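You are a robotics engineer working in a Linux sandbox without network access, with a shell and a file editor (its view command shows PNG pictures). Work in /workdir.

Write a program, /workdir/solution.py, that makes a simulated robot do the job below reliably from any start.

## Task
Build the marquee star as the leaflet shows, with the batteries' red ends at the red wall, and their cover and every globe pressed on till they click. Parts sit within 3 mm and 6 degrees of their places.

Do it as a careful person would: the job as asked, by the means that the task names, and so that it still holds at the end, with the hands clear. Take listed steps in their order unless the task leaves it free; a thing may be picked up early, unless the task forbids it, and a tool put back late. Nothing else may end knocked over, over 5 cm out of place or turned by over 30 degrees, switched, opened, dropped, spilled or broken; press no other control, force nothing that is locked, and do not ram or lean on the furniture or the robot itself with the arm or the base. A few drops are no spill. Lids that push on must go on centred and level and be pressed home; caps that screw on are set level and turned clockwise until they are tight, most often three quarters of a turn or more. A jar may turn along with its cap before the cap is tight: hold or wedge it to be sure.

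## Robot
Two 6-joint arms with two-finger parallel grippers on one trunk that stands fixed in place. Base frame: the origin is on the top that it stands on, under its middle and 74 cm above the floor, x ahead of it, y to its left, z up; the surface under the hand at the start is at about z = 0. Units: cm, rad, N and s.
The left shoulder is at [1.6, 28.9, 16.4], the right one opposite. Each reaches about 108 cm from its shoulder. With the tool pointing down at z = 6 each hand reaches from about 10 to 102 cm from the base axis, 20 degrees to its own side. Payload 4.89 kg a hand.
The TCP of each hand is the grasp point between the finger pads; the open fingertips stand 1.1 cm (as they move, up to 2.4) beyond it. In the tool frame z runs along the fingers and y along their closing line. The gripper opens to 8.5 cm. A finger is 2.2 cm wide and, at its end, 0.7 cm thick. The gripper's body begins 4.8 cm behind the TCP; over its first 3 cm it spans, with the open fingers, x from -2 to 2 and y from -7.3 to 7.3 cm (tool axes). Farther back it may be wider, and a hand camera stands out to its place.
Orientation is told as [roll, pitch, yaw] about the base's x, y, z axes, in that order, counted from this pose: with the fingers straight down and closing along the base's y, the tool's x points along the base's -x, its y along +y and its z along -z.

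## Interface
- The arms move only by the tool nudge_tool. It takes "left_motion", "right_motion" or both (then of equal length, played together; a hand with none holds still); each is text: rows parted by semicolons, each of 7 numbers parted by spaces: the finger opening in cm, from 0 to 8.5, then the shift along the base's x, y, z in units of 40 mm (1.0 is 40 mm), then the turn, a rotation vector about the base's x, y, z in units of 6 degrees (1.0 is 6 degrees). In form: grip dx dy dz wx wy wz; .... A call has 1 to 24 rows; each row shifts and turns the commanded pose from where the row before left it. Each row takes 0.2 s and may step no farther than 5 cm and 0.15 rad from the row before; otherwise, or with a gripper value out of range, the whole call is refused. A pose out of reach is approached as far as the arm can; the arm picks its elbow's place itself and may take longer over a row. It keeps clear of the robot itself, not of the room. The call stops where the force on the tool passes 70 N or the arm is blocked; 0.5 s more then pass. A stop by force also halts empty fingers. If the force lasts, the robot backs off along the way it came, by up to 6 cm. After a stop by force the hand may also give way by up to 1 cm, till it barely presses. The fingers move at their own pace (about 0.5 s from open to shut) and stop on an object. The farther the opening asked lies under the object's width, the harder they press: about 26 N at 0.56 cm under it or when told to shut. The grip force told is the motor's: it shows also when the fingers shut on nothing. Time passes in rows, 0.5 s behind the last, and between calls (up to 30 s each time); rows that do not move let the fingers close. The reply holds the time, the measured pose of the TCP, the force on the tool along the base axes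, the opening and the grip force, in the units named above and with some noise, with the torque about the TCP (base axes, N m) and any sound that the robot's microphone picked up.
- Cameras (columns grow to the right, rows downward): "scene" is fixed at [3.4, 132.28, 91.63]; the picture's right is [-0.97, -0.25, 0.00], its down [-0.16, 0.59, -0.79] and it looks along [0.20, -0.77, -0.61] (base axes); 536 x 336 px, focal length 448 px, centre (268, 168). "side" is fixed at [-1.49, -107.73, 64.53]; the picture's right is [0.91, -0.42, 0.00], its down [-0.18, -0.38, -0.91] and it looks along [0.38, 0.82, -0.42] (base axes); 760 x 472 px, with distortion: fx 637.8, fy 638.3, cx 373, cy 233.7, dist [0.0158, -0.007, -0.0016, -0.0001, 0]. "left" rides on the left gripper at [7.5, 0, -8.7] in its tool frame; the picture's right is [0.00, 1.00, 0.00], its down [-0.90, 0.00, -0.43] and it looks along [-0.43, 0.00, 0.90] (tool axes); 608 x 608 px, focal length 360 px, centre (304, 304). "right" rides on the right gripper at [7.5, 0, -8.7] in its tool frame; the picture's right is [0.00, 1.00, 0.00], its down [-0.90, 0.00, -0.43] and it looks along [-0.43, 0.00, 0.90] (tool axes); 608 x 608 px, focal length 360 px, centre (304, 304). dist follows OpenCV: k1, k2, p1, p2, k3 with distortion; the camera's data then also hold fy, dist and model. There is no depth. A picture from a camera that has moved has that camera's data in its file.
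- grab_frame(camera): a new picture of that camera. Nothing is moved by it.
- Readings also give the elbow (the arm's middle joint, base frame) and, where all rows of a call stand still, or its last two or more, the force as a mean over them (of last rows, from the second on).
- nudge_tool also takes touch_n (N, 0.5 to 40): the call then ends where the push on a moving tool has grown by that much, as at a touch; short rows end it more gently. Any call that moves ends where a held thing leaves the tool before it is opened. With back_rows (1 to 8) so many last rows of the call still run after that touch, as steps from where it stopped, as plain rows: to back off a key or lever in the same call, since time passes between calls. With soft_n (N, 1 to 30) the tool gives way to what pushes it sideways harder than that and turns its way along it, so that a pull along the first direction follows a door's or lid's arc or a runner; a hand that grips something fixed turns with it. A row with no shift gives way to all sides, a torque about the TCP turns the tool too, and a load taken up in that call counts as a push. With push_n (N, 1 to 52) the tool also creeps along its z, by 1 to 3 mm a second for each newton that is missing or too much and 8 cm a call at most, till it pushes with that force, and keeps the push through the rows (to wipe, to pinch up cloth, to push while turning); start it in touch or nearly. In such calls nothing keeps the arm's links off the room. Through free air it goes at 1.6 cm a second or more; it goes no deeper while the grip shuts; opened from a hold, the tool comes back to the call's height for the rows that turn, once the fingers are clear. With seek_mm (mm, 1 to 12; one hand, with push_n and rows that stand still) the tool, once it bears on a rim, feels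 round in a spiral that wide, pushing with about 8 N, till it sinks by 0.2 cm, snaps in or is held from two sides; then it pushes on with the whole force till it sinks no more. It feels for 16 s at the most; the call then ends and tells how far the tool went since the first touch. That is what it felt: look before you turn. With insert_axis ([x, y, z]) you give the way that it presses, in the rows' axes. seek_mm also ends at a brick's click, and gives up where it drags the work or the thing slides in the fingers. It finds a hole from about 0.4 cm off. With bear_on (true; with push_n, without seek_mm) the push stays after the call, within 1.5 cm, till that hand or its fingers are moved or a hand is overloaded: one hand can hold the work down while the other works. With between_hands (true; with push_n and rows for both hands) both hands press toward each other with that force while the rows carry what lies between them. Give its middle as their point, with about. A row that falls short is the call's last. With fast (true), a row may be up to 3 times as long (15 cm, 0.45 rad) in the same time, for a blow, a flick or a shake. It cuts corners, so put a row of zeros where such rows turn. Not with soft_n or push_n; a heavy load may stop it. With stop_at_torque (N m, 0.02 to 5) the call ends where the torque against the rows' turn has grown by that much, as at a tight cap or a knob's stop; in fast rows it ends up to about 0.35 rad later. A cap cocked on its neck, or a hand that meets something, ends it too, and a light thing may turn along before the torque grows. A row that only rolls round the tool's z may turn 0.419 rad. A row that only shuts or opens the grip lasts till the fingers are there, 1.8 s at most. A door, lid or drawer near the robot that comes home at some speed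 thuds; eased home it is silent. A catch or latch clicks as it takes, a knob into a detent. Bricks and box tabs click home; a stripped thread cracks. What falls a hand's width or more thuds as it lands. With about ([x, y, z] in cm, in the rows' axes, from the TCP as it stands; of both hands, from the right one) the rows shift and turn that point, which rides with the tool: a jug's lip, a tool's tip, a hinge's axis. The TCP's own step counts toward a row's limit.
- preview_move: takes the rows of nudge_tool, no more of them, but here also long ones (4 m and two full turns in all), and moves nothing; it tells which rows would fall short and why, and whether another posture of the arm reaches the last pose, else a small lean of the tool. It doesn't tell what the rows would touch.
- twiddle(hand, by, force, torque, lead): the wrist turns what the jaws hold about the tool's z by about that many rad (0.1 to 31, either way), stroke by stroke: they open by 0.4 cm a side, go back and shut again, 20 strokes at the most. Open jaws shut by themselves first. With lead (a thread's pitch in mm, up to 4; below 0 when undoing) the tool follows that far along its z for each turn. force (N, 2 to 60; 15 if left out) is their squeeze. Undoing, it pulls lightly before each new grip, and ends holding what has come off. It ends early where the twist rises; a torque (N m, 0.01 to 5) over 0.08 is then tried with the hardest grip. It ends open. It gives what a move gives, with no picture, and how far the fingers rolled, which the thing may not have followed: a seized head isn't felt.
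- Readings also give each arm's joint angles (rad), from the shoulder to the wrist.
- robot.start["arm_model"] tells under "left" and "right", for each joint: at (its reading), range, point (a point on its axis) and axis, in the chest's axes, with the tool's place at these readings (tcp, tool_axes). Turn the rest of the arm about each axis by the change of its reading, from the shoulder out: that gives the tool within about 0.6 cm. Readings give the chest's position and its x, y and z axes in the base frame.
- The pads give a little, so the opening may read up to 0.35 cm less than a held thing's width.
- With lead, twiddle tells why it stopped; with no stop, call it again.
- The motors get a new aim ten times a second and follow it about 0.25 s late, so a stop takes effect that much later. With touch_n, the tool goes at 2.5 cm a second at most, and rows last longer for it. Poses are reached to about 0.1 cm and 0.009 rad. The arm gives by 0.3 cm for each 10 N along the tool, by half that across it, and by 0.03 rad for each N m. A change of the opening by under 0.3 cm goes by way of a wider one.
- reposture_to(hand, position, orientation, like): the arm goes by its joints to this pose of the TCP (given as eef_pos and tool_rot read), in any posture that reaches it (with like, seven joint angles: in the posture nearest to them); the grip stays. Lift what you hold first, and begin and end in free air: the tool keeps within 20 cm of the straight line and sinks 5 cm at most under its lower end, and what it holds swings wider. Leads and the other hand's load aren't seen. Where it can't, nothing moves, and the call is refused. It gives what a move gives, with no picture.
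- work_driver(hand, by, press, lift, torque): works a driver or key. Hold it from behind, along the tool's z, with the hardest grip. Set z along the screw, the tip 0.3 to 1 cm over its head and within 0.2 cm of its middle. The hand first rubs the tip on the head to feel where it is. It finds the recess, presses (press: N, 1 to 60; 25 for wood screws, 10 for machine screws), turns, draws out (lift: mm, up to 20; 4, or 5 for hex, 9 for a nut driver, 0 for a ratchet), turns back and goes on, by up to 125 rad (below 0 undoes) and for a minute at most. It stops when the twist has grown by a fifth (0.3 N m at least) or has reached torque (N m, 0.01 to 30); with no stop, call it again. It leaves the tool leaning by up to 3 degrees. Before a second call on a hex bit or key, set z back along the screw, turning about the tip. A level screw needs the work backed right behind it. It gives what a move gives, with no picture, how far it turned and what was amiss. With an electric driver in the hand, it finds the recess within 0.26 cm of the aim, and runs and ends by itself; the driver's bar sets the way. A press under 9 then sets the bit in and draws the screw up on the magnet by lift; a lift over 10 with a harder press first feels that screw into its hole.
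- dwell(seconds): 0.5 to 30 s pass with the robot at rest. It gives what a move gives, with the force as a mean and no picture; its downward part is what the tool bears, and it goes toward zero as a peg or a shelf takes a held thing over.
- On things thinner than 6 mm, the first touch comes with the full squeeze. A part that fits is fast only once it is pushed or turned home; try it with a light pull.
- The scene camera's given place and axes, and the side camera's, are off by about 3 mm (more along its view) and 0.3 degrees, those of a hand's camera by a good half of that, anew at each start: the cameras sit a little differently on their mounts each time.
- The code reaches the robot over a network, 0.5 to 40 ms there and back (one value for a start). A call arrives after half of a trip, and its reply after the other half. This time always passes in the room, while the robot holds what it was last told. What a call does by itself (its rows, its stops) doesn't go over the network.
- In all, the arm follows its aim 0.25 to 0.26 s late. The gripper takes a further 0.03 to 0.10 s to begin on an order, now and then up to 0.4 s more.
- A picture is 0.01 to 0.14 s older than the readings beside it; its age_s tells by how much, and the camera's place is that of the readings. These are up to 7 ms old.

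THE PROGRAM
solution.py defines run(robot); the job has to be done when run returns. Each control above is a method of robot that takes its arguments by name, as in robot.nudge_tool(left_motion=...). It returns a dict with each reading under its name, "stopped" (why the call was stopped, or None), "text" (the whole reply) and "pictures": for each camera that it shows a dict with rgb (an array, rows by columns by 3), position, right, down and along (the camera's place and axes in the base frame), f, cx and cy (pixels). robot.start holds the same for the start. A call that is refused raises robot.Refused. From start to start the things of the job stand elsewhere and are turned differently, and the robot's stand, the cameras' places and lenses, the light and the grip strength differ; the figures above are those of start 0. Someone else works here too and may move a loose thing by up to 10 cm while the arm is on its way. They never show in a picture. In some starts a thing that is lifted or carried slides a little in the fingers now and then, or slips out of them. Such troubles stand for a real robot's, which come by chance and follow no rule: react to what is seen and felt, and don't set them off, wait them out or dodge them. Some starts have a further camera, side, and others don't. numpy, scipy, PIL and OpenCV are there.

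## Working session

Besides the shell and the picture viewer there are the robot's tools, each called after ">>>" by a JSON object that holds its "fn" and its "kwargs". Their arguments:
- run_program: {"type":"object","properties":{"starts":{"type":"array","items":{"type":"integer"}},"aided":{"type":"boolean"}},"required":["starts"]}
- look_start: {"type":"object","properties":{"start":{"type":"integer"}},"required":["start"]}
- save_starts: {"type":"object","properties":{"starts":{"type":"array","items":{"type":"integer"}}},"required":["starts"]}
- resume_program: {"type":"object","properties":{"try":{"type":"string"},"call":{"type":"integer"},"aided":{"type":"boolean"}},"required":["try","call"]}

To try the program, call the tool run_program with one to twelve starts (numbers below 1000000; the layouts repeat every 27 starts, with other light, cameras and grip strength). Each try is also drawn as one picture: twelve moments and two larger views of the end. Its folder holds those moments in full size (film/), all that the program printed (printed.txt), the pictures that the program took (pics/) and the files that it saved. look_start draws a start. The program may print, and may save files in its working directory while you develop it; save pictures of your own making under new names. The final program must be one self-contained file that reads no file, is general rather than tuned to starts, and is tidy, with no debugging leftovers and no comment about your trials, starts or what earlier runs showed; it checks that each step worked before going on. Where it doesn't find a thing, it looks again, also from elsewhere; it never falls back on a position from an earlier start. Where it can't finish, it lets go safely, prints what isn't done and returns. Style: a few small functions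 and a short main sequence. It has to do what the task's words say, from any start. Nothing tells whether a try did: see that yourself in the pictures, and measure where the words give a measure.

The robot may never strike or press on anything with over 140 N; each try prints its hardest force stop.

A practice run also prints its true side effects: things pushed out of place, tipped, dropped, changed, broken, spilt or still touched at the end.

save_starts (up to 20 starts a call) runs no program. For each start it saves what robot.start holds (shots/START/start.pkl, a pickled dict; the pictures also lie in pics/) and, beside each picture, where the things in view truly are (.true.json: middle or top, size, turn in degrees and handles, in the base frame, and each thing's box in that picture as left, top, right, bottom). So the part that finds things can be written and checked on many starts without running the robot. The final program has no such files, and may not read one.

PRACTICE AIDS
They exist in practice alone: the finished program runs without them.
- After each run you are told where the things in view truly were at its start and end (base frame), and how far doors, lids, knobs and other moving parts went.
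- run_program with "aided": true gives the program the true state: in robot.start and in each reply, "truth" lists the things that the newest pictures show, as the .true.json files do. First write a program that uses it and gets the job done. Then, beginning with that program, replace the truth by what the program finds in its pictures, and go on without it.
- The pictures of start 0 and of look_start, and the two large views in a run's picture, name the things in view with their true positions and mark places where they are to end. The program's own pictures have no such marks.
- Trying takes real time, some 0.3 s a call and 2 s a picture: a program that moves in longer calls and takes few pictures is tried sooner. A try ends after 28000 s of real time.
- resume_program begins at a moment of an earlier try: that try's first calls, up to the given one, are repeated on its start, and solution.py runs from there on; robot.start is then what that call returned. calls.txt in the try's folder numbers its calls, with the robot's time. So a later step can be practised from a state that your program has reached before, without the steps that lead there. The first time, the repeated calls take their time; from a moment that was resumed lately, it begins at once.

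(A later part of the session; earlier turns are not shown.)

>>> {"fn": "run_program", "kwargs": {"starts": [47,49,50,53,55,57], "aided": true}}

```text
start 47: the program ran to its end; ended at 1435 s after 739 calls; force stops 0; side effects: none; picture: runs/031_start47/film.png
truly, at the start (base frame, cm): marquee star middle [35.7, 5.6, 2.4], turned -102.0 degrees; star face middle [32.2, 43.6, 0.9], turned 82.0 degrees; green battery middle [8.5, -0.7, 0.7], turned 97.0 degrees; green battery middle [8.3, -7.0, 0.7], turned 25.0 degrees; battery cover middle [13.2, -22.6, 0.5], turned 143.0 degrees; pink globe middle [29.7, -16.9, 1.6], turned -109.0 degrees; white globe middle [32.8, -21.9, 2.2], turned -90.0 degrees; pink globe middle [32.8, -31.5, 2.2], turned -90.0 degrees; white globe middle [32.8, -26.7, 2.2], turned -90.0 degrees; pink globe middle [38.3, -17.1, 2.2], turned -90.0 degrees; white globe middle [32.2, -39.6, 1.6], turned 90.0 degrees; pink globe middle [52.5, -19.5, 1.6], turned 65.0 degrees; white globe middle [38.3, -31.5, 2.2], turned -90.0 degrees; pink globe middle [54.8, -27.9, 1.6], turned 114.0 degrees; white globe middle [47.3, -19.3, 1.6], turned 81.0 degrees; star leaflet middle [66.7, 6.6, 13.3], turned -89.0 degrees
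truly, at the end (base frame, cm): marquee star middle [35.4, 5.7, 2.4], turned -102.0 degrees; star face middle [33.0, 7.1, 4.5], turned 42.0 degrees; green battery middle [35.3, 5.8, 1.7], turned -102.0 degrees; green battery middle [32.7, 6.3, 1.7], turned -102.0 degrees; pink globe middle [44.1, 3.9, 5.6], turned -88.0 degrees; white globe middle [16.8, 10.2, 1.2], turned -121.0 degrees; pink globe middle [32.8, -31.5, 2.2], turned -90.0 degrees; white globe middle [33.4, 11.2, 5.6], turned -87.0 degrees; pink globe middle [38.3, -17.1, 2.2], turned -90.0 degrees; white globe middle [45.3, -12.5, 1.6], turned -101.0 degrees; pink globe middle [52.5, -19.5, 1.6], turned 65.0 degrees; white globe middle [38.3, -31.5, 2.2], turned -90.0 degrees; pink globe middle [54.8, -27.9, 1.6], turned 114.0 degrees; white globe middle [38.7, 8.2, 5.6], turned 116.0 degrees; globe holder middle [35.6, -26.7, 0.6], turned -90.0 degrees
Fitting a battery: the battery left the fingers.
Fitting a face: the face left the fingers.
Fitting a white globe: the white globe left the fingers.
Fitting a white globe: the white globe left the fingers.
Fitting a pink globe: the pink globe left the fingers.
The star is built.

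start 49: the program ran to its end; ended at 1228 s after 576 calls; force stops 0; side effects: none; picture: runs/031_start49/film.png
truly, at the start (base frame, cm): marquee star middle [35.1, 13.0, 2.4], turned -90.0 degrees; star face middle [35.4, 46.0, 0.9], turned -90.0 degrees; green battery middle [9.1, 1.7, 0.7], turned -2.0 degrees; green battery middle [15.7, 5.9, 0.7], turned 18.0 degrees; battery cover middle [17.1, -23.9, 0.5], turned -5.0 degrees; pink globe middle [17.2, -6.0, 1.6], turned 114.0 degrees; white globe middle [32.8, -11.9, 2.2], turned -90.0 degrees; pink globe middle [32.8, -21.5, 2.2], turned -90.0 degrees; white globe middle [32.8, -16.7, 2.2], turned -90.0 degrees; pink globe middle [38.3, -7.1, 2.2], turned -90.0 degrees; white globe middle [19.0, -14.8, 1.6], turned 157.0 degrees; pink globe middle [51.7, -7.3, 1.6], turned 22.0 degrees; white globe middle [46.8, -23.4, 1.6], turned 12.0 degrees; pink globe middle [30.9, -38.5, 1.6], turned 49.0 degrees; white globe middle [48.9, -13.6, 1.6], turned -111.0 degrees; star leaflet middle [67.4, 3.2, 13.3], turned -86.0 degrees
truly, at the end (base frame, cm): marquee star middle [34.9, 13.1, 2.4], turned -90.0 degrees; star face middle [35.4, 46.0, 0.9], turned -90.0 degrees; green battery middle [34.8, 13.1, 1.7], turned -90.0 degrees; green battery middle [32.1, 13.1, 1.7], turned -89.0 degrees; battery cover middle [30.6, 14.0, 2.6], turned 103.0 degrees; pink globe middle [17.2, -6.0, 1.6], turned 114.0 degrees; white globe middle [32.8, -11.9, 2.2], turned -90.0 degrees; pink globe middle [32.8, -21.5, 2.2], turned -90.0 degrees; white globe middle [32.8, -16.7, 2.2], turned -90.0 degrees; pink globe middle [38.3, -7.1, 2.2], turned -90.0 degrees; white globe middle [19.0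, -14.8, 1.6], turned 157.0 degrees; pink globe middle [51.7, -7.3, 1.6], turned 22.0 degrees; white globe middle [46.8, -23.4, 1.6], turned 12.0 degrees; pink globe middle [30.9, -38.5, 1.6], turned 49.0 degrees; white globe middle [48.9, -13.6, 1.6], turned -111.0 degrees
Fitting a battery: the battery left the fingers.
Fitting a cover: the fingers missed the cover.
Fitting a cover: the cover left the fingers.
Fitting a cover: there is no way to grip a cover.
Fitting a cover: something is in the way to the cover.
Fitting a cover: there is no way to grip a cover.
Fitting a cover: there is no way to grip a cover.
Not fitted: cover, face, white globe, white globe, pink globe.

start 50: the program ran to its end; ended at 1580 s after 762 calls; force stops 0; side effects: none; picture: runs/031_start50/film.png
truly, at the start (base frame, cm): marquee star middle [36.6, 13.5, 2.4], turned -88.0 degrees; star face middle [38.3, 49.9, 0.9], turned -167.0 degrees; green battery middle [31.0, -38.1, 0.7], turned 87.0 degrees; battery cover middle [17.3, -18.1, 0.5], turned -157.0 degrees; pink globe middle [14.5, 8.4, 1.6], turned 148.0 degrees; white globe middle [32.8, -11.9, 2.2], turned -90.0 degrees; pink globe middle [32.8, -21.5, 2.2], turned -90.0 degrees; white globe middle [32.8, -16.7, 2.2], turned -90.0 degrees; pink globe middle [45.6, -8.3, 1.6], turned -152.0 degrees; white globe middle [20.4, -31.2, 1.6], turned -95.0 degrees; pink globe middle [38.3, -11.9, 2.2], turned -90.0 degrees; white globe middle [38.3, -21.5, 2.2], turned -90.0 degrees; pink globe middle [46.5, -29.8, 1.6], turned 51.0 degrees; white globe middle [38.3, -16.7, 2.2], turned -90.0 degrees; star leaflet middle [65.1, 7.6, 13.3], turned -92.0 degrees; globe holder middle [35.6, -16.7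, 0.6], turned -90.0 degrees
truly, at the end (base frame, cm): marquee star middle [36.4, 13.4, 2.4], turned -88.0 degrees; star face middle [33.8, 12.5, 4.5], turned 127.0 degrees; green battery middle [36.3, 13.4, 1.7], turned -88.0 degrees; white globe middle [39.1, 16.5, 5.6], turned -89.0 degrees; pink globe middle [32.8, -21.5, 2.2], turned -90.0 degrees; white globe middle [32.8, -16.7, 2.2], turned -90.0 degrees; pink globe middle [45.3, 13.6, 5.6], turned -136.0 degrees; white globe middle [20.4, -31.2, 1.6], turned -95.0 degrees; pink globe middle [38.3, -11.9, 2.2], turned -90.0 degrees; white globe middle [48.3, 3.0, 1.2], turned 130.0 degrees; pink globe middle [46.5, -29.8, 1.6], turned 51.0 degrees; white globe middle [33.2, 18.2, 5.6], turned 133.0 degrees
Fitting a battery: the battery left the fingers.
Fitting a cover: the cover left the fingers.
Fitting a face: the face left the fingers.
Fitting a white globe: the white globe left the fingers.
Fitting a white globe: the white globe left the fingers.
Fitting a pink globe: the pink globe left the fingers.
The star is built.

start 53: the program ran to its end; ended at 2137 s after 1018 calls; force stops 0; side effects: none; picture: runs/031_start53/film.png
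truly, at the start (base frame, cm): marquee star middle [24.7, 16.7, 2.4], turned -89.0 degrees; star face middle [32.7, 50.7, 0.9], turned -7.0 degrees; green battery middle [41.5, -33.5, 0.7], turned -87.0 degrees; green battery middle [19.5, -14.0, 0.7], turned -54.0 degrees; battery cover middle [13.0, -3.7, 0.5], turned -62.0 degrees; pink globe middle [40.8, -7.8, 2.2], turned -84.0 degrees; white globe middle [41.4, -12.6, 2.2], turned -84.0 degrees; pink globe middle [16.4, -19.3, 1.6], turned 71.0 degrees; white globe middle [41.9, -17.3, 2.2], turned -84.0 degrees; pink globe middle [43.6, -2.7, 1.2], turned 64.0 degrees; white globe middle [42.9, -26.9, 2.2], turned -84.0 degrees; pink globe middle [46.8, -12.0, 2.2], turned -84.0 degrees; white globe middle [47.8, -21.5, 2.2], turned -84.0 degrees; pink globe middle [48.3, -26.3, 2.2], turned -84.0 degrees; white globe middle [47.3, -16.7, 2.2], turned -84.0 degrees; star leaflet middle [67.3, 4.4, 13.3], turned -93.0 degrees
truly, at the end (base frame, cm): marquee star middle [24.2, 16.7, 2.4], turned -89.0 degrees; star face middle [23.1, 17.9, 4.5], turned -17.0 degrees; green battery middle [24.1, 16.7, 1.7], turned -90.0 degrees; green battery middle [21.4, 16.6, 1.7], turned -89.0 degrees; battery cover middle [22.8, 16.6, 3.0], turned -89.0 degrees; pink globe middle [33.1, 16.8, 5.6], turned -96.0 degrees; white globe middle [31.1, 6.8, 1.4], turned -112.0 degrees; pink globe middle [16.4, -19.3, 1.6], turned 71.0 degrees; white globe middle [21.1, 21.6, 5.6], turned -38.0 degrees; pink globe middle [43.6, -2.7, 1.2], turned 64.0 degrees; white globe middle [26.9, 19.8, 5.6], turned -20.0 degrees; pink globe middle [46.8, -12.0, 2.2], turned -84.0 degrees; white globe middle [47.8, -21.5, 2.2],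 turned -84.0 degrees; pink globe middle [48.3, -26.3, 2.2], turned -84.0 degrees; white globe middle [47.3, -16.7, 2.2], turned -84.0 degrees
Fitting a battery: the battery left the fingers.
Fitting a cover: the cover left the fingers.
Fitting a cover: the fingers missed the cover.
Fitting a face: the face left the fingers.
Fitting a face: there is no way to grip a face.
Fitting a face: the face sits badly in the fingers.
Fitting a face: the fingers missed the face.
Fitting a white globe: the white globe left the fingers.
Fitting a white globe: the white globe left the fingers.
Fitting a pink globe: the pink globe left the fingers.
The star is built.

start 55: the program ran to its end; ended at 1655 s after 815 calls; force stops 0; side effects: none; picture: runs/031_start55/film.png
truly, at the start (base frame, cm): marquee star middle [38.1, 13.2, 2.4], turned -90.0 degrees; star face middle [30.3, 51.6, 0.9], turned 117.0 degrees; green battery middle [17.5, 10.8, 0.7], turned -73.0 degrees; green battery middle [19.2, 1.5, 0.7], turned -168.0 degrees; battery cover middle [10.8, -8.5, 0.5], turned -98.0 degrees; pink globe middle [31.4, -10.7, 2.2], turned -85.0 degrees; white globe middle [31.8, -15.5, 2.2], turned -85.0 degrees; pink globe middle [32.6, -25.0, 2.2], turned -85.0 degrees; white globe middle [32.2, -20.3, 2.2], turned -85.0 degrees; pink globe middle [46.5, -6.1, 1.6], turned 33.0 degrees; white globe middle [33.6, -32.8, 1.6], turned 137.0 degrees; pink globe middle [46.8, -11.2, 1.6], turned 52.0 degrees; white globe middle [55.9, -17.9, 1.6], turned 31.0 degrees; pink globe middle [51.4, -32.7, 1.6], turned 97.0 degrees; white globe middle [48.1, -18.0, 1.6], turned -158.0 degrees; star leaflet middle [64.7, 10.6, 13.3], turned -89.0 degrees
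truly, at the end (base frame, cm): marquee star middle [37.7, 12.9, 2.4], turned -90.0 degrees; star face middle [35.1, 13.8, 4.5], turned 54.0 degrees; pink globe middle [46.6, 13.0, 5.6], turned -67.0 degrees; white globe middle [40.5, 16.0, 5.6], turned -96.0 degrees; pink globe middle [32.6, -25.0, 2.2], turned -85.0 degrees; white globe middle [34.6, 17.9, 5.6], turned -75.0 degrees; pink globe middle [18.3, 10.7, 1.3], turned -152.0 degrees; white globe middle [44.0, 0.9, 1.2], turned -169.0 degrees; pink globe middle [46.8, -11.2, 1.6], turned 52.0 degrees; white globe middle [55.9, -17.9, 1.6], turned 31.0 degrees; pink globe middle [51.4, -32.7, 1.6], turned 97.0 degrees; white globe middle [48.1, -18.0, 1.6], turned -158.0 degrees
Fitting a cover: the cover left the fingers.
Fitting a cover: the fingers missed the cover.
Fitting a cover: the fingers missed the cover.
Fitting a face: the face left the fingers.
Fitting a white globe: the white globe left the fingers.
Fitting a white globe: the white globe left the fingers.
Fitting a pink globe: the pink globe left the fingers.
The star is built.

start 57: the program ran to its end; ended at 1575 s after 797 calls; force stops 0; side effects: none; picture: runs/031_start57/film.png
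truly, at the start (base frame, cm): marquee star middle [39.0, 14.5, 2.4], turned -93.0 degrees; star face middle [29.0, 50.6, 0.9], turned -1.0 degrees; green battery middle [23.0, -29.8, 0.7], turned -161.0 degrees; green battery middle [11.3, 16.0, 0.7], turned 105.0 degrees; battery cover middle [14.1, -8.2, 0.5], turned -1.0 degrees; pink globe middle [31.2, -6.6, 2.2], turned -87.0 degrees; white globe middle [31.5, -11.4, 2.2], turned -87.0 degrees; pink globe middle [32.1, -21.0, 2.2], turned -87.0 degrees; white globe middle [31.8, -16.2, 2.2], turned -87.0 degrees; pink globe middle [44.7, -6.0, 1.6], turned -19.0 degrees; white globe middle [34.4, -37.8, 1.6], turned -146.0 degrees; pink globe middle [37.0, -11.1, 2.2], turned -87.0 degrees; white globe middle [37.5, -20.7, 2.2], turned -87.0 degrees; pink globe middle [50.6, -14.5, 1.6], turned -43.0 degrees; white globe middle [45.6, -18.4, 1.6], turned -67.0 degrees; star leaflet middle [67.2, 15.4, 13.3], turned -88.0 degrees
truly, at the end (base frame, cm): marquee star middle [38.8, 14.7, 2.4], turned -94.0 degrees; star face middle [37.8, 16.1, 4.5], turned -22.0 degrees; green battery middle [38.6, 14.7, 1.7], turned -94.0 degrees; battery cover middle [37.3, 14.8, 3.0], turned 86.0 degrees; pink globe middle [47.1, 8.1, 1.6], turned -132.0 degrees; white globe middle [36.0, 19.8, 5.6], turned -81.0 degrees; pink globe middle [32.1, -21.0, 2.2], turned -87.0 degrees; white globe middle [31.8, -16.2, 2.2], turned -87.0 degrees; pink globe middle [42.2, -3.8, 1.6], turned 120.0 degrees; white globe middle [41.7, 17.6, 5.6], turned -104.0 degrees; pink globe middle [47.6, 14.1, 5.6], turned -75.0 degrees; white globe middle [37.5, -20.7, 2.2], turned -87.0 degrees; pink globe middle [50.6, -14.5, 1.6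], turned -43.0 degrees; white globe middle [45.6, -18.4, 1.6], turned -67.0 degrees
Fitting a battery: the battery left the fingers.
Fitting a battery: the battery left the fingers.
Fitting a face: the face left the fingers.
Fitting a white globe: the white globe left the fingers.
Fitting a white globe: the white globe left the fingers.
Fitting a pink globe: the pink globe left the fingers.
The star is built.
```

```bash
cd /workdir; ls; cat mk.sh; wc -l src/*.py; ls runs | tail -30
```

```text
__pycache__
dev
mk.sh
pics
runs
shots
solution.py
src
start0
summ.py
summ2.py
v
#!/bin/sh
cd /workdir; cat src/[a-z]_*.py > solution.py; [ "$1" = final ] || cat dev/dbg.py >> solution.py; python -m py_compile solution.py; wc -l solution.py
  171 src/a_head.py
  162 src/b_arm.py
  211 src/c_vision.py
  157 src/d_find.py
  227 src/e_bench.py
  208 src/f_steps.py
 1136 total
028_start105
028_start106
028_start107
028_start108
028_start109
028_start110
028_start126
028_start93
028_start94
028_start95
028_start97
028_start98
029_start110
029_start126
029_start59
029_start78
029_start93
029_start99
030_start47
030_start48
030_start49
030_start50
030_start53
030_start55
031_start47
031_start49
031_start50
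031_start53
031_start55
031_start57
```

```bash
cd /workdir; cat src/a_head.py src/b_arm.py
```

```text
"""Builds the marquee star: batteries, cover, face, white globes, pink globes.

Lengths are in cm, angles in rad. A pose is [x, y, z, yaw, pitch]. The right hand fits the
small parts and the left hand the face. Everything is found with the two hand cameras.
"""
import contextlib
import copy
import itertools
import re
from dataclasses import dataclass, replace

import cv2
import numpy as np
from scipy import ndimage
from scipy.optimize import least_squares
from scipy.spatial import KDTree
from scipy.spatial.transform import Rotation

deg = np.radians
PI = np.pi


# ---------------------------------------------------------------- geometry

def wrap(angle, period=2 * PI):
    return (angle + period / 2) % period - period / 2


def heading(angle):
    return np.stack([np.cos(angle), np.sin(angle)], -1)


def bearing(vector):
    return np.arctan2(vector[1], vector[0])


def gap(a, b):
    """The distance between two places, seen from above."""
    return np.linalg.norm(np.asarray(a)[..., :2] - np.asarray(b)[..., :2], axis=-1)


def turned(yaw, pitch=0.0, roll=0.0):
    (cy, cp, cr), (sy, sp, sr) = np.cos([yaw, pitch, roll]), np.sin([yaw, pitch, roll])
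    return np.array([[cy * cp, -sy, cy * sp], [sy * cp, cy, sy * sp], [-sp, 0, cp]]) @ [[1, 0, 0], [0, cr, -sr], [0, sr, cr]]


def facing(direction):
    """Axes whose z points this way."""
    return turned(bearing(direction), np.arctan2(np.hypot(*direction[:2]), direction[2]))


def tool_axes(pose):
    return turned(*pose[3:]) * [-1, 1, -1]


def placed(points, pose):
    """Points of a thing's own frame in the base frame."""
    return np.asarray(points) @ turned(*pose[3:]).T + pose[:3]


def at_height(pose, z):
    return np.r_[pose[:2], z, pose[3:]]


def backed(pose, distance):
    """The pose, moved back along the fingers."""
    return np.r_[placed([0, 0, distance], pose), pose[3:]]


def star_corners(tip, notch):
    return np.c_[heading(np.arange(10) * PI / 5) * np.tile([tip, notch], 5)[:, None], np.zeros(10)]


def box_corners(length, width, heights=(0,)):
    return np.array([[x * length / 2, y * width / 2, z] for z in heights
                     for x, y in ((1, 1), (-1, 1), (-1, -1), (1, -1))])


def circle(radius, z=0.0, count=32):
    return np.c_[radius * heading(np.arange(count) * 2 * PI / count), np.full(count, z)]


def along_edges(corners, spacing):
    """Points along a closed polygon, and the direction of its edge at each."""
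    edges = np.roll(corners, -1, 0) - corners
    ends = np.cumsum(np.linalg.norm(edges, axis=1))
    way = np.arange(spacing / 2, ends[-1], spacing)
    index = np.searchsorted(ends, way)
    unit = edges[index] / np.linalg.norm(edges[index], axis=1)[:, None]
    return corners[index] + edges[index] - unit * (ends[index] - way)[:, None], unit


def spheres(points, radius):
    return np.c_[points, np.full(len(points), radius)]


# ---------------------------------------------------------------- the robot and the kit

BASES = {'left': np.array([6.0, 42.0]), 'right': np.array([6.0, -42.0])}
ARM_OFFSET, WRIST_HEIGHT, FINGERTIP = 13.3, 24.2, 2.35
GIVE = 0.03  # cm that the arm yields for each newton
TOUCH, FIRM, HARD = 4, 10, 17  # pushes, in N
SURVEY_HEIGHT, CARRY_HEIGHT = 32.0, 12.0
PARKING = {'left': (-26, 68), 'right': (38, -56)}
# Where each hand looks at the table from: x, y, and its turn and lean in degrees
STATIONS = {'left': [(48, 25, 0, 0), (36, 25, 0, 15), (50, 52, 0, 0), (42, 60, 0, 20)],
            'right': [(52, -40, 0, 0), (40, -44, 15, 20), (32, -18, 20, 20), (22, -2, -30, 20),
                      (36, 12, -50, 15), (48, -12, -20, 0)]}

LEAFLET_SIZE, SLOPE = np.array([19.3, 42.0, 26.5]), deg(63)
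RIM, BALL, NECK_END, LYING = 4.72, 1.3, 2.05, deg(73)
RIM_OUTSIDE, RIM_INSIDE, FACE = star_corners(15.48, 7.9), star_corners(14.62, 7.465), star_corners(14.43, 7.36)
LEDS = star_corners(10.27, 5.18)
BATTERY, BAND = np.vstack([circle(0.735, end) for end in (-2.44, 2.44)])[:, ::-1], circle(0.725, 1.33)[:, ::-1]
COVER = box_corners(5.9, 5.2, (-0.25, 0))
NECK = np.vstack([circle(0.7, -1), circle(0.7, -NECK_END)])


@dataclass
class Kind:
    """How a kind of part is handled. Its origin is the middle of its plate's top, of its ball or of its axis."""
    rest: float  # the origin's height when it stands on the table
    grip: float  # the height of the gripped point over the origin
    room: float  # the room for the fingertips under that point
    widths: tuple  # between the pads: in the proper grip, and crosswise
    turns: int  # in how many turns it fits its place
    entry: float  # a part that touches higher than this over its seat has missed the opening
    clicks: bool
    solid: np.ndarray  # spheres that fill it
    slack: float = 0.0  # how far from its middle it can be lifted
    dip: float = 0.0  # how much deeper the fingertips feel for its plate, so as to take all of a low tab

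    @property
    def radius(self):
        return max(gap(self.solid, [0, 0]) + self.solid[:, 3])


GLOBE = Kind(2.05, 0, 1.3, (2.5, 3.35), 24, 0.35, True, np.array([[0, 0, 0, BALL], [0, 0, -1.4, 0.7]]))
KINDS = {
    'battery': Kind(0.725, 0, 0.7, (1.45, 4.9), 1, 1.05, True,
                    spheres(np.outer(np.arange(-2, 3), [0.9, 0, 0]), 0.75), slack=1.4),
    'cover': Kind(0.3, 0.4, 0.45, (1.17, 3.4), 2, 0.6, True,
                  np.r_[spheres(along_edges(COVER[4:], 0.5)[0], 0.1), spheres(box_corners(2.6, 0.4), 0.8)], dip=0.6),
    'face': Kind(0.4, 0.65, 0.7, (3.4, 3.4), 5, 0.25, False,
                 np.r_[spheres(along_edges(FACE, 0.7)[0], 0.1), [[0, 0, 0, 2]]]),
    'white globe': GLOBE, 'pink globe': GLOBE}
BODY = np.r_[spheres(along_edges(star_corners(15.05, 7.7), 0.5)[0] + [0, 0, RIM - 0.3], 0.35),
             spheres(LEDS + [0, 0, 3], 0.85), spheres(LEDS + [0, 0, 4.4], 0.3),
             spheres(np.mgrid[-2.4:2.5:0.4, -2.8:2.9:5.6, 2.2:2.3].reshape(3, -1).T, 0.25)]


@dataclass(eq=False)
class Part:
    """A battery's yaw points to its red end; a lying globe has a pitch, and its neck points away from its yaw."""
    name: str
    pose: np.ndarray
    quality: float = 1.0
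    raised: bool = False  # whether it lies on something else than the table


# The leaflet's steps, in the body's frame: x points to a tip, and the red wall lies toward -y
STEPS = [Part('battery', np.array([-1.345, 0, 1.7, -PI / 2, 0])),
         Part('battery', np.array([1.345, 0, 1.7, -PI / 2, 0])),
         Part('cover', np.array([0, 0, 2.75, PI / 2, 0])),
         Part('face', np.array([0, 0, 4.0, 0, 0])),
         *[Part('white globe', np.r_[led[:2], 6.0, 0, 0]) for led in LEDS[1::2]],
         *[Part('pink globe', np.r_[led[:2], 6.0, 0, 0]) for led in LEDS[0::2]]]


class Trouble(Exception):
    """An attempt has failed."""


# ---------------------------------------------------------------- moving

def fingertip(opening):
    """How far the fingers end beyond the TCP."""
    return FINGERTIP - 0.025 * (opening - 1.4) ** 2


@dataclass
class Hold:
    """How a part sits between the fingers."""
    name: str
    width: float
    offset: np.ndarray  # its origin in the tool's frame
    turn: float  # its yaw less the hand's
    lean: float  # the hand's pitch when it is put down
    rest: float  # the height of its origin when it is put down
    ready: bool  # whether it can be fitted in this grip

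    def hand_pose(self, origin, yaw):
        """The hand's pose that brings the part to this place and yaw."""
        pose = np.r_[origin, yaw - self.turn, self.lean]
        return np.r_[origin - tool_axes(pose) @ self.offset, pose[3:]]


class Arm:
    """One arm. It keeps count of the commanded pose (aim, aim_axes), from which all rows start."""

    def __init__(self, robot, side):
        self.robot, self.side, self.base, self.camera = robot, side, BASES[side], Camera()
        self.read(robot.start)
        self.grip, self.hold, self.clicked = 8.5, None, False
        self.aim, self.aim_axes = self.measured(), self.axes

    def read(self, reply):
        self.pos = np.array(reply[self.side + '_eef_pos'], float)
        self.axes = Rotation.from_euler('xyz', reply[self.side + '_tool_rot']).as_matrix() * [-1, 1, -1]
        self.opening, self.push = reply[self.side + '_opening'], reply[self.side + '_contact_force'][2]

    def measured(self):
        pitch = np.arctan2(self.axes[2, 0], -self.axes[2, 2])
        return self.wound(np.r_[self.pos, bearing(self.axes[:, 1]) - PI / 2, pitch])

    def look(self):
        return View(self.robot.grab_frame(camera=self.side)['pictures'][self.side], self.camera, self.opening)

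    def wrist(self, pose):
        return backed(pose, WRIST_HEIGHT)[:2] - self.base

    def twist(self, pose):
        """How far the last joint is from the middle of its range at this pose."""
        skew = np.arcsin(min(1.0, ARM_OFFSET / np.linalg.norm(self.wrist(pose))))
        return pose[3] - bearing(self.wrist(pose)) - np.sign(self.base[1]) * skew

    def wound(self, pose):
        """The same pose, with the yaw that lies within the last joint's range."""
        twist = self.twist(pose)
        return pose + [0, 0, 0, wrap(twist) - twist, 0]

    def at_ease(self, pose):
        return abs(wrap(self.twist(pose))) < 2.8 and np.linalg.norm(self.wrist(pose)) > 21

    def station(self, x, y, turn=0, lean=0, z=SURVEY_HEIGHT):
        """The pose at this place whose yaw is so many degrees from the middle of the last joint's range."""
        return np.array([x, y, z, deg(turn) - self.twist(np.array([x, y, z, 0, 0])), deg(lean)])

    def rows(self, poses):
        """The rows that lead from the commanded pose through these poses."""
        rows, pos, axes = [], self.aim[:3], self.aim_axes
        for pose in poses:
            turn = Rotation.from_matrix(tool_axes(pose) @ axes.T).as_rotvec() / deg(6)
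            rows.append(' '.join('%.5f' % v for v in [self.grip, *(pose[:3] - pos) / 4, *turn]))
            pos, axes = pose[:3], tool_axes(pose)
        return {self.side + '_motion': '; '.join(rows)}

    def reaches(self, poses):
        try:
            return 'every row is in reach' in self.robot.preview_move(**self.rows(poses))['text']
        except self.robot.Refused:
            return False

    def send(self, poses, **options):
        """Makes one call, and tells whether it ran to its end."""
        try:
            reply = self.robot.nudge_tool(**self.rows(poses), **options)
        except self.robot.Refused as refusal:
            raise Trouble(f'a move was refused ({refusal})') from refusal
        self.read(reply)
        for sound in re.findall('snap|pop', reply['text'].partition('heard:')[2]):
            self.clicked = sound == 'snap'
        short = 'out of reach' in reply['text']
        end = np.array(poses[-1], float)
        if reply['stopped']:
            way = np.concatenate([np.linspace(a, b, 20) for a, b in zip([self.aim, *poses], poses)])
            end = min(way, key=lambda p: np.linalg.norm(p[:3] - self.pos) + np.linalg.norm(tool_axes(p) - self.axes))
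        self.aim, self.aim_axes = end, tool_axes(end)
        if short or 'is now the measured one' in reply['text']:
            self.aim, self.aim_axes = self.measured(), self.axes
        if self.hold and self.opening < KINDS[self.hold.name].widths[0] - 0.6:
            name, self.hold = self.hold.name, None
            raise Trouble(f'the {name} left the fingers')
        return not (short or reply['stopped'])

    def move(self, *poses, step=3.0, rest=0, **options):
        """Goes through the poses in rows of at most step cm, and then rests for some rows."""
        way = [self.aim]
        for pose in poses:
            change = pose - way[-1]
            count = max(1, np.linalg.norm(change[:3]) / step, np.linalg.norm(change[3:]) / 0.12)
            way += list(np.linspace(way[-1], pose, int(np.ceil(count)) + 1)[1:])
        way = way[1:] + way[-1:] * rest
        if not all(self.send(way[i:i + 24], **options) for i in range(0, len(way), 24)):
            return False
        if rest:
            error = self.pos - self.aim[:3]
            self.aim[:3] += error * np.where(abs(error) > 0.2, 0.8, 0.1)
        return True

    def trim(self):
        """Counts half of the hand's drift sideways and in turn to the commanded pose, so the next row makes up for it."""
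        drift = Rotation.from_matrix(self.axes @ self.aim_axes.T).as_rotvec()
        self.aim_axes = Rotation.from_rotvec(drift / 2).as_matrix() @ self.aim_axes
        self.aim[:2] = (self.aim[:2] + self.pos[:2]) / 2

        self.grip = opening
        self.send([self.aim])

    def let_go(self):
        """Takes off most of the push, and opens the fingers a little."""
        if self.push > 2 * TOUCH:
            self.move(backed(self.aim, GIVE * (self.push - TOUCH)))
        self.hold = None
        self.set_grip(self.opening + (0.6 if self.opening < 2 else 1.0))

    def withdraw(self):
        """Goes back along the fingers, and up to the height for travelling."""
        if self.aim[2] < CARRY_HEIGHT - 0.5:
            clear = backed(self.aim, np.clip(9 - self.aim[2], 0, 5))
            self.move(clear, at_height(clear, CARRY_HEIGHT), step=1.5)

    def route(self, goal, leaflet):
        """Poses that lead to goal. The hand swings round its base upright, well away from the robot and the leaflet."""
        if gap(self.aim, goal) < 4 and np.linalg.norm(goal[3:] - self.aim[3:]) < 0.5:
            return [goal]
        ends = [(gap(pose, self.base), bearing(pose[:2] - self.base)) for pose in (self.aim, goal)]
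        radius, angle = np.linspace(*ends, 9).T
        sag = KINDS[self.hold.name].radius * abs(np.sin(self.hold.lean)) if self.hold else 0
        way = np.linspace(self.aim, goal, 9)
        way[:, :2] = self.base + np.clip(radius, 32, 78)[:, None] * heading(angle)
        way[:, 2], way[:, 4] = max(self.aim[2], goal[2], CARRY_HEIGHT + sag), 0
        for pose in way:
            if leaflet and pose[2] < SURVEY_HEIGHT - 1:
                pose[:2] = leaflet.pushed_off(pose[:2], 11)
            pose[:2] *= max(1, 20 / gap(pose, [0, 0]))
        return [*way, goal]

    def travel(self, goal, leaflet):
        self.withdraw()
        if not self.move(*self.route(goal, leaflet), step=4, rest=2):
            raise Trouble(f'the {self.side} hand was stopped on its way')
```

```bash
cd /workdir; cat src/c_vision.py src/d_find.py
```

```text
# ---------------------------------------------------------------- seeing

CELL = 0.25
GRID = np.mgrid[-10:82:CELL, -66:86:CELL].transpose(1, 2, 0)
BRIGHT, TEALNESS = np.array([0.33, 0.34, 0.33]), np.array([-1.0, 1.0, 0.0])
CONTRAST = np.array([[0.3, 1.2, 0], [0.3, -1.2, -1.2], [0.3, 0, 1.2]])
# Colours, as the logarithms of purple over green and of red over blue, counted from the mat's
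MAT, PINK, GREY, WOOD, RED, GREEN, TEAL, HIDDEN = range(8)
TINTS = [(MAT, 0, 0), (PINK, 0.14, 0.23), (PINK, -0.02, 0.17), (GREY, -0.22, 0.09), (GREY, -0.22, 0.02),
         (WOOD, -0.28, 0.37), (RED, 0.25, 0.5), (RED, 0.02, 0.45), (GREEN, -0.58, 0.04), (TEAL, -0.48, -0.2)]


class Camera:
    """What is learnt about a hand camera: how it sits on its mount, and how it shows the mat."""

    def __init__(self):
        self.mount, self.calibrated = np.zeros(6), False
        self.mat, self.brightness = np.array([0.2, -0.06]), 250


class View:
    """One picture of a hand camera, with a colour label for each pixel."""

    def __init__(self, picture, camera, opening):
        self.camera, self.rgb = camera, picture['rgb'].astype(np.float32)
        self.f, self.middle = picture['f'], np.array([picture['cx'], picture['cy']]) - 0.5
        self.given = np.array(picture['position']), np.array([picture[k] for k in ('right', 'down', 'along')])
        self.set_mount(camera.mount)
        red, green, blue = np.log(cv2.GaussianBlur(self.rgb, (0, 0), 0.8) + 3).transpose(2, 0, 1)
        tint = np.dstack([(red + blue) / 2 - green, (red - blue) / 2])
        purple = (abs(tint - camera.mat) < [0.11, 0.13]).all(2)
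        if purple.mean() > 0.1:
            camera.mat, camera.brightness = np.median(tint[purple], axis=0), np.median(self.rgb[purple].sum(1))
        self.brightness = camera.brightness
        misses = [((tint - np.float32(camera.mat + shift)) ** 2).sum(2) for _, *shift in TINTS]
        self.painted = np.uint8([label for label, *_ in TINTS])[np.argmin(misses, 0)]
        self.glare = (self.rgb[..., 0] > 230) & np.isin(self.painted, (MAT, GREY))
        self.painted[self.glare] = GREY
        self.colour = self.painted.copy()
        inner = 12.7 * opening - 6
        finger = np.array([[inner, 323], [inner + 70, 328], [inner + 110, 395], [310, 415], [310, 610],
                           [0, 610], [0, 515], [inner, 515]])
        for side in (-1, 1):
            self.hide(finger * [side, 1] + [self.middle[0], 0])

    def hide(self, polygon):
        cv2.fillPoly(self.colour, [np.int32(polygon)], HIDDEN)

    def only(self, *colours):
        """The same view, bright in these colours and black elsewhere."""
        view = copy.copy(self)
        view.rgb = np.float32(100 * ndimage.binary_dilation(np.isin(self.painted, colours)))[..., None].repeat(3, 2)
        return view

    def dim(self, limit):
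        """The same view, in which grey counts as the mat where it is over limit times as bright as that."""
        view = copy.copy(self)
        light = (self.colour == GREY) & (self.rgb.sum(2) > limit * self.brightness)
        view.colour = np.uint8(np.where(light, MAT, self.colour))
        return view

    def set_mount(self, mount):
        position, axes = self.given
        self.eye, self.axes = position + mount[:3] @ axes, cv2.Rodrigues(mount[3:])[0] @ axes

    def pixel(self, points):
        seen = (points - self.eye) @ self.axes.T
        return self.middle + self.f * seen[..., :2] / np.maximum(seen[..., 2:], 0.1)

    def on_level(self, point, z):
        """Where the line of sight through a point meets the level z."""
        return self.eye + (point - self.eye) * (z - self.eye[2]) / (point[..., 2:] - self.eye[2])

    def ray(self, pixels):
        return np.c_[(pixels - self.middle) / self.f, np.ones(len(pixels))] @ self.axes

    def colour_at(self, points):
        pixels = np.float32(self.pixel(np.atleast_3d(points.T).T).clip(-9, 9999))
        found = cv2.remap(self.colour, pixels, None, cv2.INTER_NEAREST, borderValue=HIDDEN)
        return found.reshape(points.shape[:-1])

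    def share(self, points, *colours):
        return np.isin(self.colour_at(points), colours).mean()

    def apart(self, points, centre):
        """How far the line of sight through each of the points passes from centre."""
        sight = (points - self.eye) / np.linalg.norm(points - self.eye, axis=1)[:, None]
        return np.linalg.norm(np.cross(centre - self.eye, sight), axis=1)

    def from_above(self, z):
        return self.colour_at(np.dstack([GRID, np.full(GRID.shape[:2], z)]))

    def edges(self, points, tangents, reach, shade):
        """The best edge within reach pixels across each outline point: its place, normal and strength.

        With a shade (weights of red, green and blue), only edges count where it falls to the right."""
        at = self.pixel(points)
        along = self.pixel(points + 1e-3 * tangents) - at
        along /= np.linalg.norm(along, axis=1)[:, None] + 1e-12
        across = np.c_[-along[:, 1], along[:, 0]]
        steps = np.arange(-reach - 2, reach + 2.1, 0.25)
        line = at[:, None] + steps[:, None] * across[:, None]
        profile = sum(cv2.remap(self.rgb, np.float32(line + k * along[:, None]), None, cv2.INTER_LINEAR)
                      for k in (-1, 0, 1)) / 3
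        slope = ndimage.gaussian_filter1d(profile, 3, axis=1, order=1) * 4
        slope = np.linalg.norm(slope @ CONTRAST, axis=2) if shade is None else -slope @ shade
        best = (slope * np.exp(-0.3 * (steps / reach) ** 2))[:, 7:-7].argmax(1) + 7
        before, peak, after = (slope[np.arange(len(at)), best + k] for k in (-1, 0, 1))
        shift = steps[best] + 0.25 * np.clip((before - after) / (2 * (before - 2 * peak + after) - 1e-9), -1, 1)
        return at + shift[:, None] * across, across, np.where(abs(steps[best]) <= reach, peak, 0)


def rim_outline(view, pose):
    """Both edges of the body's rim, without the faint one above a wall that faces the camera."""
    outer, outer_way = along_edges(RIM_OUTSIDE, 0.4)
    inner, inner_way = along_edges(RIM_INSIDE, 0.4)
    eye = (view.eye - pose[:3]) @ turned(*pose[3:])
    sharp = np.cross(outer_way, eye - outer)[:, 2] > 0
    return np.vstack([outer[sharp], inner]), np.vstack([outer_way[sharp], -inner_way])


def face_outline(view, pose):
    return along_edges(FACE, 0.3)


def ball_outline(view, pose):
    sight = (view.eye - pose[:3]) @ turned(*pose[3:])
    sine = BALL / np.linalg.norm(sight)
    return along_edges(circle(BALL * np.sqrt(1 - sine ** 2), BALL * sine, 96) @ facing(sight).T, 0.08)


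def hull_outline(corners, spacing=0.1):
    """The outline of a convex thing with these corners."""
    def outline(view, pose):
        hull = cv2.convexHull(np.float32(view.pixel(placed(corners, pose))), clockwise=True, returnPoints=False)
        return along_edges(corners[hull[:, 0]], spacing)
    return outline


def battery_outline(view, pose):
    """The outline, and the upper part of the red band's edge."""
    hull, hull_way = hull_outline(BATTERY)(view, pose)
    band, band_way = along_edges(BAND, 0.06)
    upper = band[:, 2] > 0.4
    return np.vstack([hull, band[upper]]), np.vstack([hull_way, band_way[upper]])


def globe_outline(view, pose):
    """The outlines of the ball and of the neck, as far as each leaves the other free."""
    ball, ball_way = ball_outline(view, pose)
    neck, neck_way = hull_outline(NECK, 0.06)(view, pose)
    free = np.r_[view.apart(placed(ball, pose), placed([0, 0, -1.5], pose)) > 0.78,
                 view.apart(placed(neck, pose), pose[:3]) > BALL + 0.06]
    return np.vstack([ball, neck])[free], np.vstack([ball_way, neck_way])[free]


def fit(views, outline, guess, spread, reaches=(5, 3, 2), shade=None, mount=()):
    """Fits an outline to the pictures' edges; gives the pose and the share of the outline in sight that agrees.

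    spread tells how far each number may be off, 0 for a fixed one; with spreads for the camera's mount, it is fitted too."""
    size, spread = len(guess), np.r_[spread, mount]
    start = np.r_[guess, views[0].camera.mount]
    free, values = np.flatnonzero(spread), start.copy()

    def misses(numbers):
        values[free] = numbers
        result = []
        for view, own, found, across in sightings:
            if len(mount):
                view.set_mount(values[size:])
            result.append(((view.pixel(placed(own, values[:size])) - found) * across).sum(1))
        miss = np.concatenate(result) / 0.5
        return np.r_[np.sign(miss) * np.sqrt(np.log1p(miss ** 2)), (numbers - start[free]) / spread[free]]

    for reach in reaches:
        sightings, count = [], 0
        for view in views:
            own, tangents = outline(view, values[:size])
            points = placed(own, values[:size])
            found, across, strength = view.edges(points, tangents @ turned(*values[3:size]).T, reach, shade)
            shown = view.colour_at(points) != HIDDEN
            keep = shown & (strength > 2.5)
            sightings.append((view, own[keep], found[keep], across[keep]))
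            count += shown.sum()
        best = least_squares(misses, values[free], method='lm', x_scale=spread[free], ftol=1e-4)
        agreeing = (abs(misses(best.x)[:-len(free)]) < 1.2).sum()
    views[0].camera.mount = values[size:]
    return values[:size], agreeing / max(count, 30)


def share_from_above(views, colours, z):
    """For each cell of the table, the share of the views of it that show one of the colours."""
    maps = np.array([view.from_above(z) for view in views])
    seen = (maps != HIDDEN).sum(0)
    return np.float32(np.where(seen, np.isin(maps, colours).sum(0) / np.maximum(seen, 1), 0.4))


def matches(image, corners, yaws, margin, least):
    """Places [x, y, yaw], best first, where the polygon is filled in the map and its margin is empty."""
    size = int((np.linalg.norm(corners, axis=1).max() + margin) / CELL) + 2
    scores = []
    for yaw in yaws:
        inside = np.zeros((2 * size + 1,) * 2, np.uint8)
        cv2.fillPoly(inside, [np.int32(np.round((corners @ turned(yaw).T)[:, 1::-1] / CELL + size))], 1)
        around = (ndimage.distance_transform_edt(1 - inside) * CELL <= margin) & (inside == 0)
        scores.append(cv2.filter2D(image, -1, np.float32(inside / inside.sum() - around / around.sum())))
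    best, which = np.max(scores, 0), np.argmax(scores, 0)
    peaks = np.argwhere((best == ndimage.maximum_filter(best, 9)) & (best > least))
    return [np.r_[GRID[i, j], yaws[which[i, j]]] for i, j in sorted(peaks, key=lambda p: -best[tuple(p)])]


# ---------------------------------------------------------------- finding

@dataclass
class Leaflet:
    """The leaflet's easel: the middle of its front edge on the table, and the direction in which it leans."""
    pose: np.ndarray

    def own(self, points):
        return ((points[..., :2] - self.pose[:2]) @ turned(self.pose[3])[:2, :2]).T

    def covers(self, points):
        """Whether one of the points lies in or behind the easel."""
        x, y = self.own(points)
        return np.any((x > np.maximum(0, points[..., 2] / np.tan(SLOPE) - 3)) & (abs(y) < LEAFLET_SIZE[1] / 2 + 0.5))

    def pushed_off(self, point, margin):
        """The nearest point before or beside the easel that keeps this margin."""
        x, y = self.own(point)
        half = LEAFLET_SIZE[1] / 2 + margin
        if x > -margin and abs(y) < half:
            x, y = (-margin, y) if x + margin < half - abs(y) else (x, np.sign(y) * half)
        return placed([x, y, 0], self.pose)[:2]

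    def solid(self):
        depth, width, height = LEAFLET_SIZE
        back, side, up = np.mgrid[0:depth:1.0, -width / 2:width / 2 + 0.1:1.0, 0:height:1.0]
        inside = up <= back * np.tan(SLOPE)
        shell = np.stack([back, side, up], -1)[inside & ~ndimage.binary_erosion(inside)]
        return spheres(placed(shell, self.pose), 0.5)


def find_leaflet(views):
    """The leaflet has a straight front edge with the mat beside both ends, and teal stars on the slope behind it."""
    covered = np.float32(share_from_above(views, [MAT], 0) < 0.45)
    front = box_corners(8, LEAFLET_SIZE[1]) + [4, 0, 0]
    flanks = np.array([[x, side * (LEAFLET_SIZE[1] / 2 + y), 0] for x in (1, 2, 3) for y in (2, 3) for side in (-1, 1)])
    up, side = np.mgrid[1:10:0.5, -20:20:0.5].reshape(2, -1)
    for x, y, yaw in matches(covered, front, deg(np.arange(-40, 41, 2)), 2.5, 0.3):
        pose = np.array([x, y, 0, yaw, 0])
        on_mat = np.any([view.colour_at(placed(flanks, pose)) == MAT for view in views], axis=0).mean() > 0.7
        colours = np.array([view.colour_at(placed(np.c_[up / 2, side, up], pose)) for view in views])
        colours = colours[colours != HIDDEN]
        if on_mat and colours.size and np.isin(colours, [GREY, TEAL]).mean() > 0.8 and (colours == TEAL).mean() > 0.015:
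            return Leaflet(np.r_[placed([-0.5, 0, 0], pose), yaw, 0])
    raise Trouble('the leaflet is not in sight')


def stars(views, colour, z):
    """Rough poses of large stars of this colour, the best first."""
    found = matches(share_from_above(views, [colour], z), FACE, deg(np.arange(0, 72, 3)), 3, 0.45)
    return [np.array([x, y, z, yaw, 0]) for x, y, yaw in found]


def fit_rim(views, guess, reaches=(10, 5, 2), mount=()):
    return fit(views, rim_outline, at_height(guess, RIM), [0.5, 0.5, 0, 0.03, 0], reaches, BRIGHT, mount)


def red_wall_yaw(views, star):
    """Of the body's five turns, the one that has the red wall on its right; None if that is not in sight."""
    wall = np.array([[x, -2.8, z] for x in np.linspace(-2.2, 2.2, 12) for z in (1.8, 2.1, 2.39)])
    yaws = star[3] + np.arange(5) * 2 * PI / 5
    red = [sum(view.share(placed(wall, [*star[:2], 0, yaw, 0]), RED) for view in views) for yaw in yaws]
    return yaws[np.argmax(red)] if max(red) > 0.3 else None


def globe_pose(view, centre, colours, floor):
    """Tells by its neck and its height whether a globe stands or lies, and which way."""
    spots = np.vstack([circle(r, z, 10) for r in (0.25, 0.55) for z in (-1.3, -1.6, -1.9)])
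    flanks = np.array([[0, side, z] for side in (-1.05, 1.05) for z in (-1.3, -1.6, -1.9)] + [[0, 0, -2.8]])

    def evidence(pose):
        neck = placed(spots, pose)
        shown = (2 * np.isin(view.colour_at(neck), colours) - 1)[view.apart(neck, centre) > BALL + 0.06].sum()
        return shown - (30 * view.share(placed(flanks, pose), *colours) + 5 if pose[4] else 0)

    yaws = deg(np.arange(0, 360, 4))
    scores = np.array([evidence(np.r_[centre, yaw, LYING]) for yaw in yaws])
    if scores.max() <= evidence(np.r_[centre, 0, 0]) + 50 * np.clip(centre[2] - floor - 1.65, -0.4, 0.4):
        return np.r_[centre, 0, 0]
    pose = np.r_[centre, bearing(np.exp((scores - scores.max()) / 5) @ heading(yaws)), LYING]
    return fit([view], globe_outline, pose, [0, 0, 0, 0.2, 0], (4, 2))[0]


def find_globes(view, raised):
    floor = 4 * raised
    pink = ndimage.binary_fill_holes(ndimage.binary_opening((view.colour == PINK) | view.glare, iterations=2))
    for mask in (pink, view.colour == GREY):
        depth = cv2.distanceTransform(np.uint8(mask), cv2.DIST_L2, 5)
        peaks, count = ndimage.label((depth == ndimage.maximum_filter(depth, 9)) & (depth > 5))
        for row, column in ndimage.center_of_mass(depth, peaks, range(1, count + 1)):
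            ray = view.ray(np.array([[column, row]]))[0]
            distance = view.f * BALL / (depth[round(row), round(column)] + 0.5)
            level = (floor + 2.2 - view.eye[2]) / min(ray[2], -1e-3)
            if not 0.7 < distance / level < 1.3 or level > 60:
                continue
            guess = np.r_[view.eye + ray * np.clip(distance, 0.7 * level, 1.05 * level), 0, 0]
            pose, quality = fit([view], ball_outline, guess, [3, 3, 3, 0, 0], (4, 2, 1.5))
            inside = pose[:3] + np.vstack([circle(r, 0, 16) for r in (0.5, 0.8, 1.1)]) @ view.axes
            around = pose[:3] + circle(1.7) @ view.axes
            name, colours = ('pink globe', [PINK, RED]) if view.share(inside, PINK) > 0.2 else ('white globe', [GREY])
            whole = view.share(inside, GREY, *colours) > 0.85 and view.share(around, HIDDEN) < 0.2
            if whole and quality > 0.65 and (pose[2] > 4.4) == raised:
                yield Part(name, globe_pose(view, pose[:3], colours, floor), quality, raised)


def fit_battery(view, guess, spread):
    """Fits a battery, roughly by its colours and then by its edges. It counts only with its band at the right end."""
    rough, _ = fit([view.only(GREEN, RED)], hull_outline(BATTERY), guess, spread * np.r_[1, 1, 0, 1, 0], (14, 7, 3), BRIGHT)
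    pose, quality = fit([view], battery_outline, rough, spread, (4, 2))
    body, band = (placed(np.mgrid[a:b:0.1, -0.5:0.51:0.1, 0.5:0.6].reshape(3, -1).T, pose) for a, b in ((-2, 1), (1.6, 2.2)))
    return pose, quality * (min(view.share(body, GREEN), view.share(band, RED)) > 0.35)


def find_batteries(view, raised):
    labels, count = ndimage.label(ndimage.binary_closing(view.colour == GREEN))
    for label in np.flatnonzero(np.bincount(labels.flat)[1:] > 100) + 1:
        points = view.on_level(view.eye + view.ray(np.argwhere(labels == label)[:, ::-1]), 2.2 if raised else 0.725)
        middle, way = points.mean(0), np.linalg.eigh(np.cov(points.T))[1][:, 2]
        ends = [view.share(middle + np.linspace(1.6, 3.0, 8)[:, None] * sign * way, RED) for sign in (1, -1)]
        way = way * np.sign(ends[0] - ends[1])
        if max(ends) > 0.2 and 0.7 < np.std(points @ way) < 1.8:
            guess = np.r_[middle + 0.5 * way, bearing(way), 0]
            pose, quality = fit_battery(view, guess, [1, 1, raised, 0.2, 0.15 * raised])
            if quality > 0.5:
                yield Part('battery', np.r_[pose[:4], 0], quality, raised)


def find_covers(view, raised):
    """A cover on the table is told by its size; one that is raised, by being darker than the mat."""
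    z = 1.8 if raised else 0.3
    grey = share_from_above([view.dim(0.95 if raised else 1.3)], [GREY], z)
    for x, y, yaw in matches(grey, COVER[4:], deg(np.arange(0, 180, 10)), 0.8, 0.5)[:3]:
        fits = []
        for turn, tilt in itertools.product((0, PI / 2), {0, 0.15 * raised}):
            guess, spread = [x, y, z, yaw + turn, 0, 0], [1, 1, 0.5 + 0.5 * raised, 0.2, tilt, tilt]
            pose, quality = fit([view], hull_outline(COVER), guess, spread, (8, 4, 2))
            fits.append((quality - tilt, pose))
        quality, pose = max(fits, key=lambda result: result[0])
        plate = placed(along_edges(0.8 * COVER[4:], 0.3)[0], pose)
        whole = view.share(plate, HIDDEN) < 0.25 and view.share(plate, GREEN, RED) < 0.1
        if whole and quality > (0.6 if raised else 0.87):
            yield Part('cover', np.r_[pose[:4], 0], quality, raised)


def find_faces(view, raised):
    for guess in stars([view], TEAL, 4.4 if raised else 0.4)[:1]:
        spread = [1, 1, 0.5, 0.1, 0.1 * raised, 0.1 * raised]
        pose, quality = fit([view], face_outline, np.r_[guess, 0], spread, (10, 5, 2), TEALNESS)
        if quality > 0.7:
            yield Part('face', np.r_[pose[:4], 0], quality, raised)


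# Each gives the parts that one picture shows: those on the table, or those that lie raised on something else
FINDERS = {'battery': find_batteries, 'cover': find_covers, 'face': find_faces,
           'white globe': find_globes, 'pink globe': find_globes}
```

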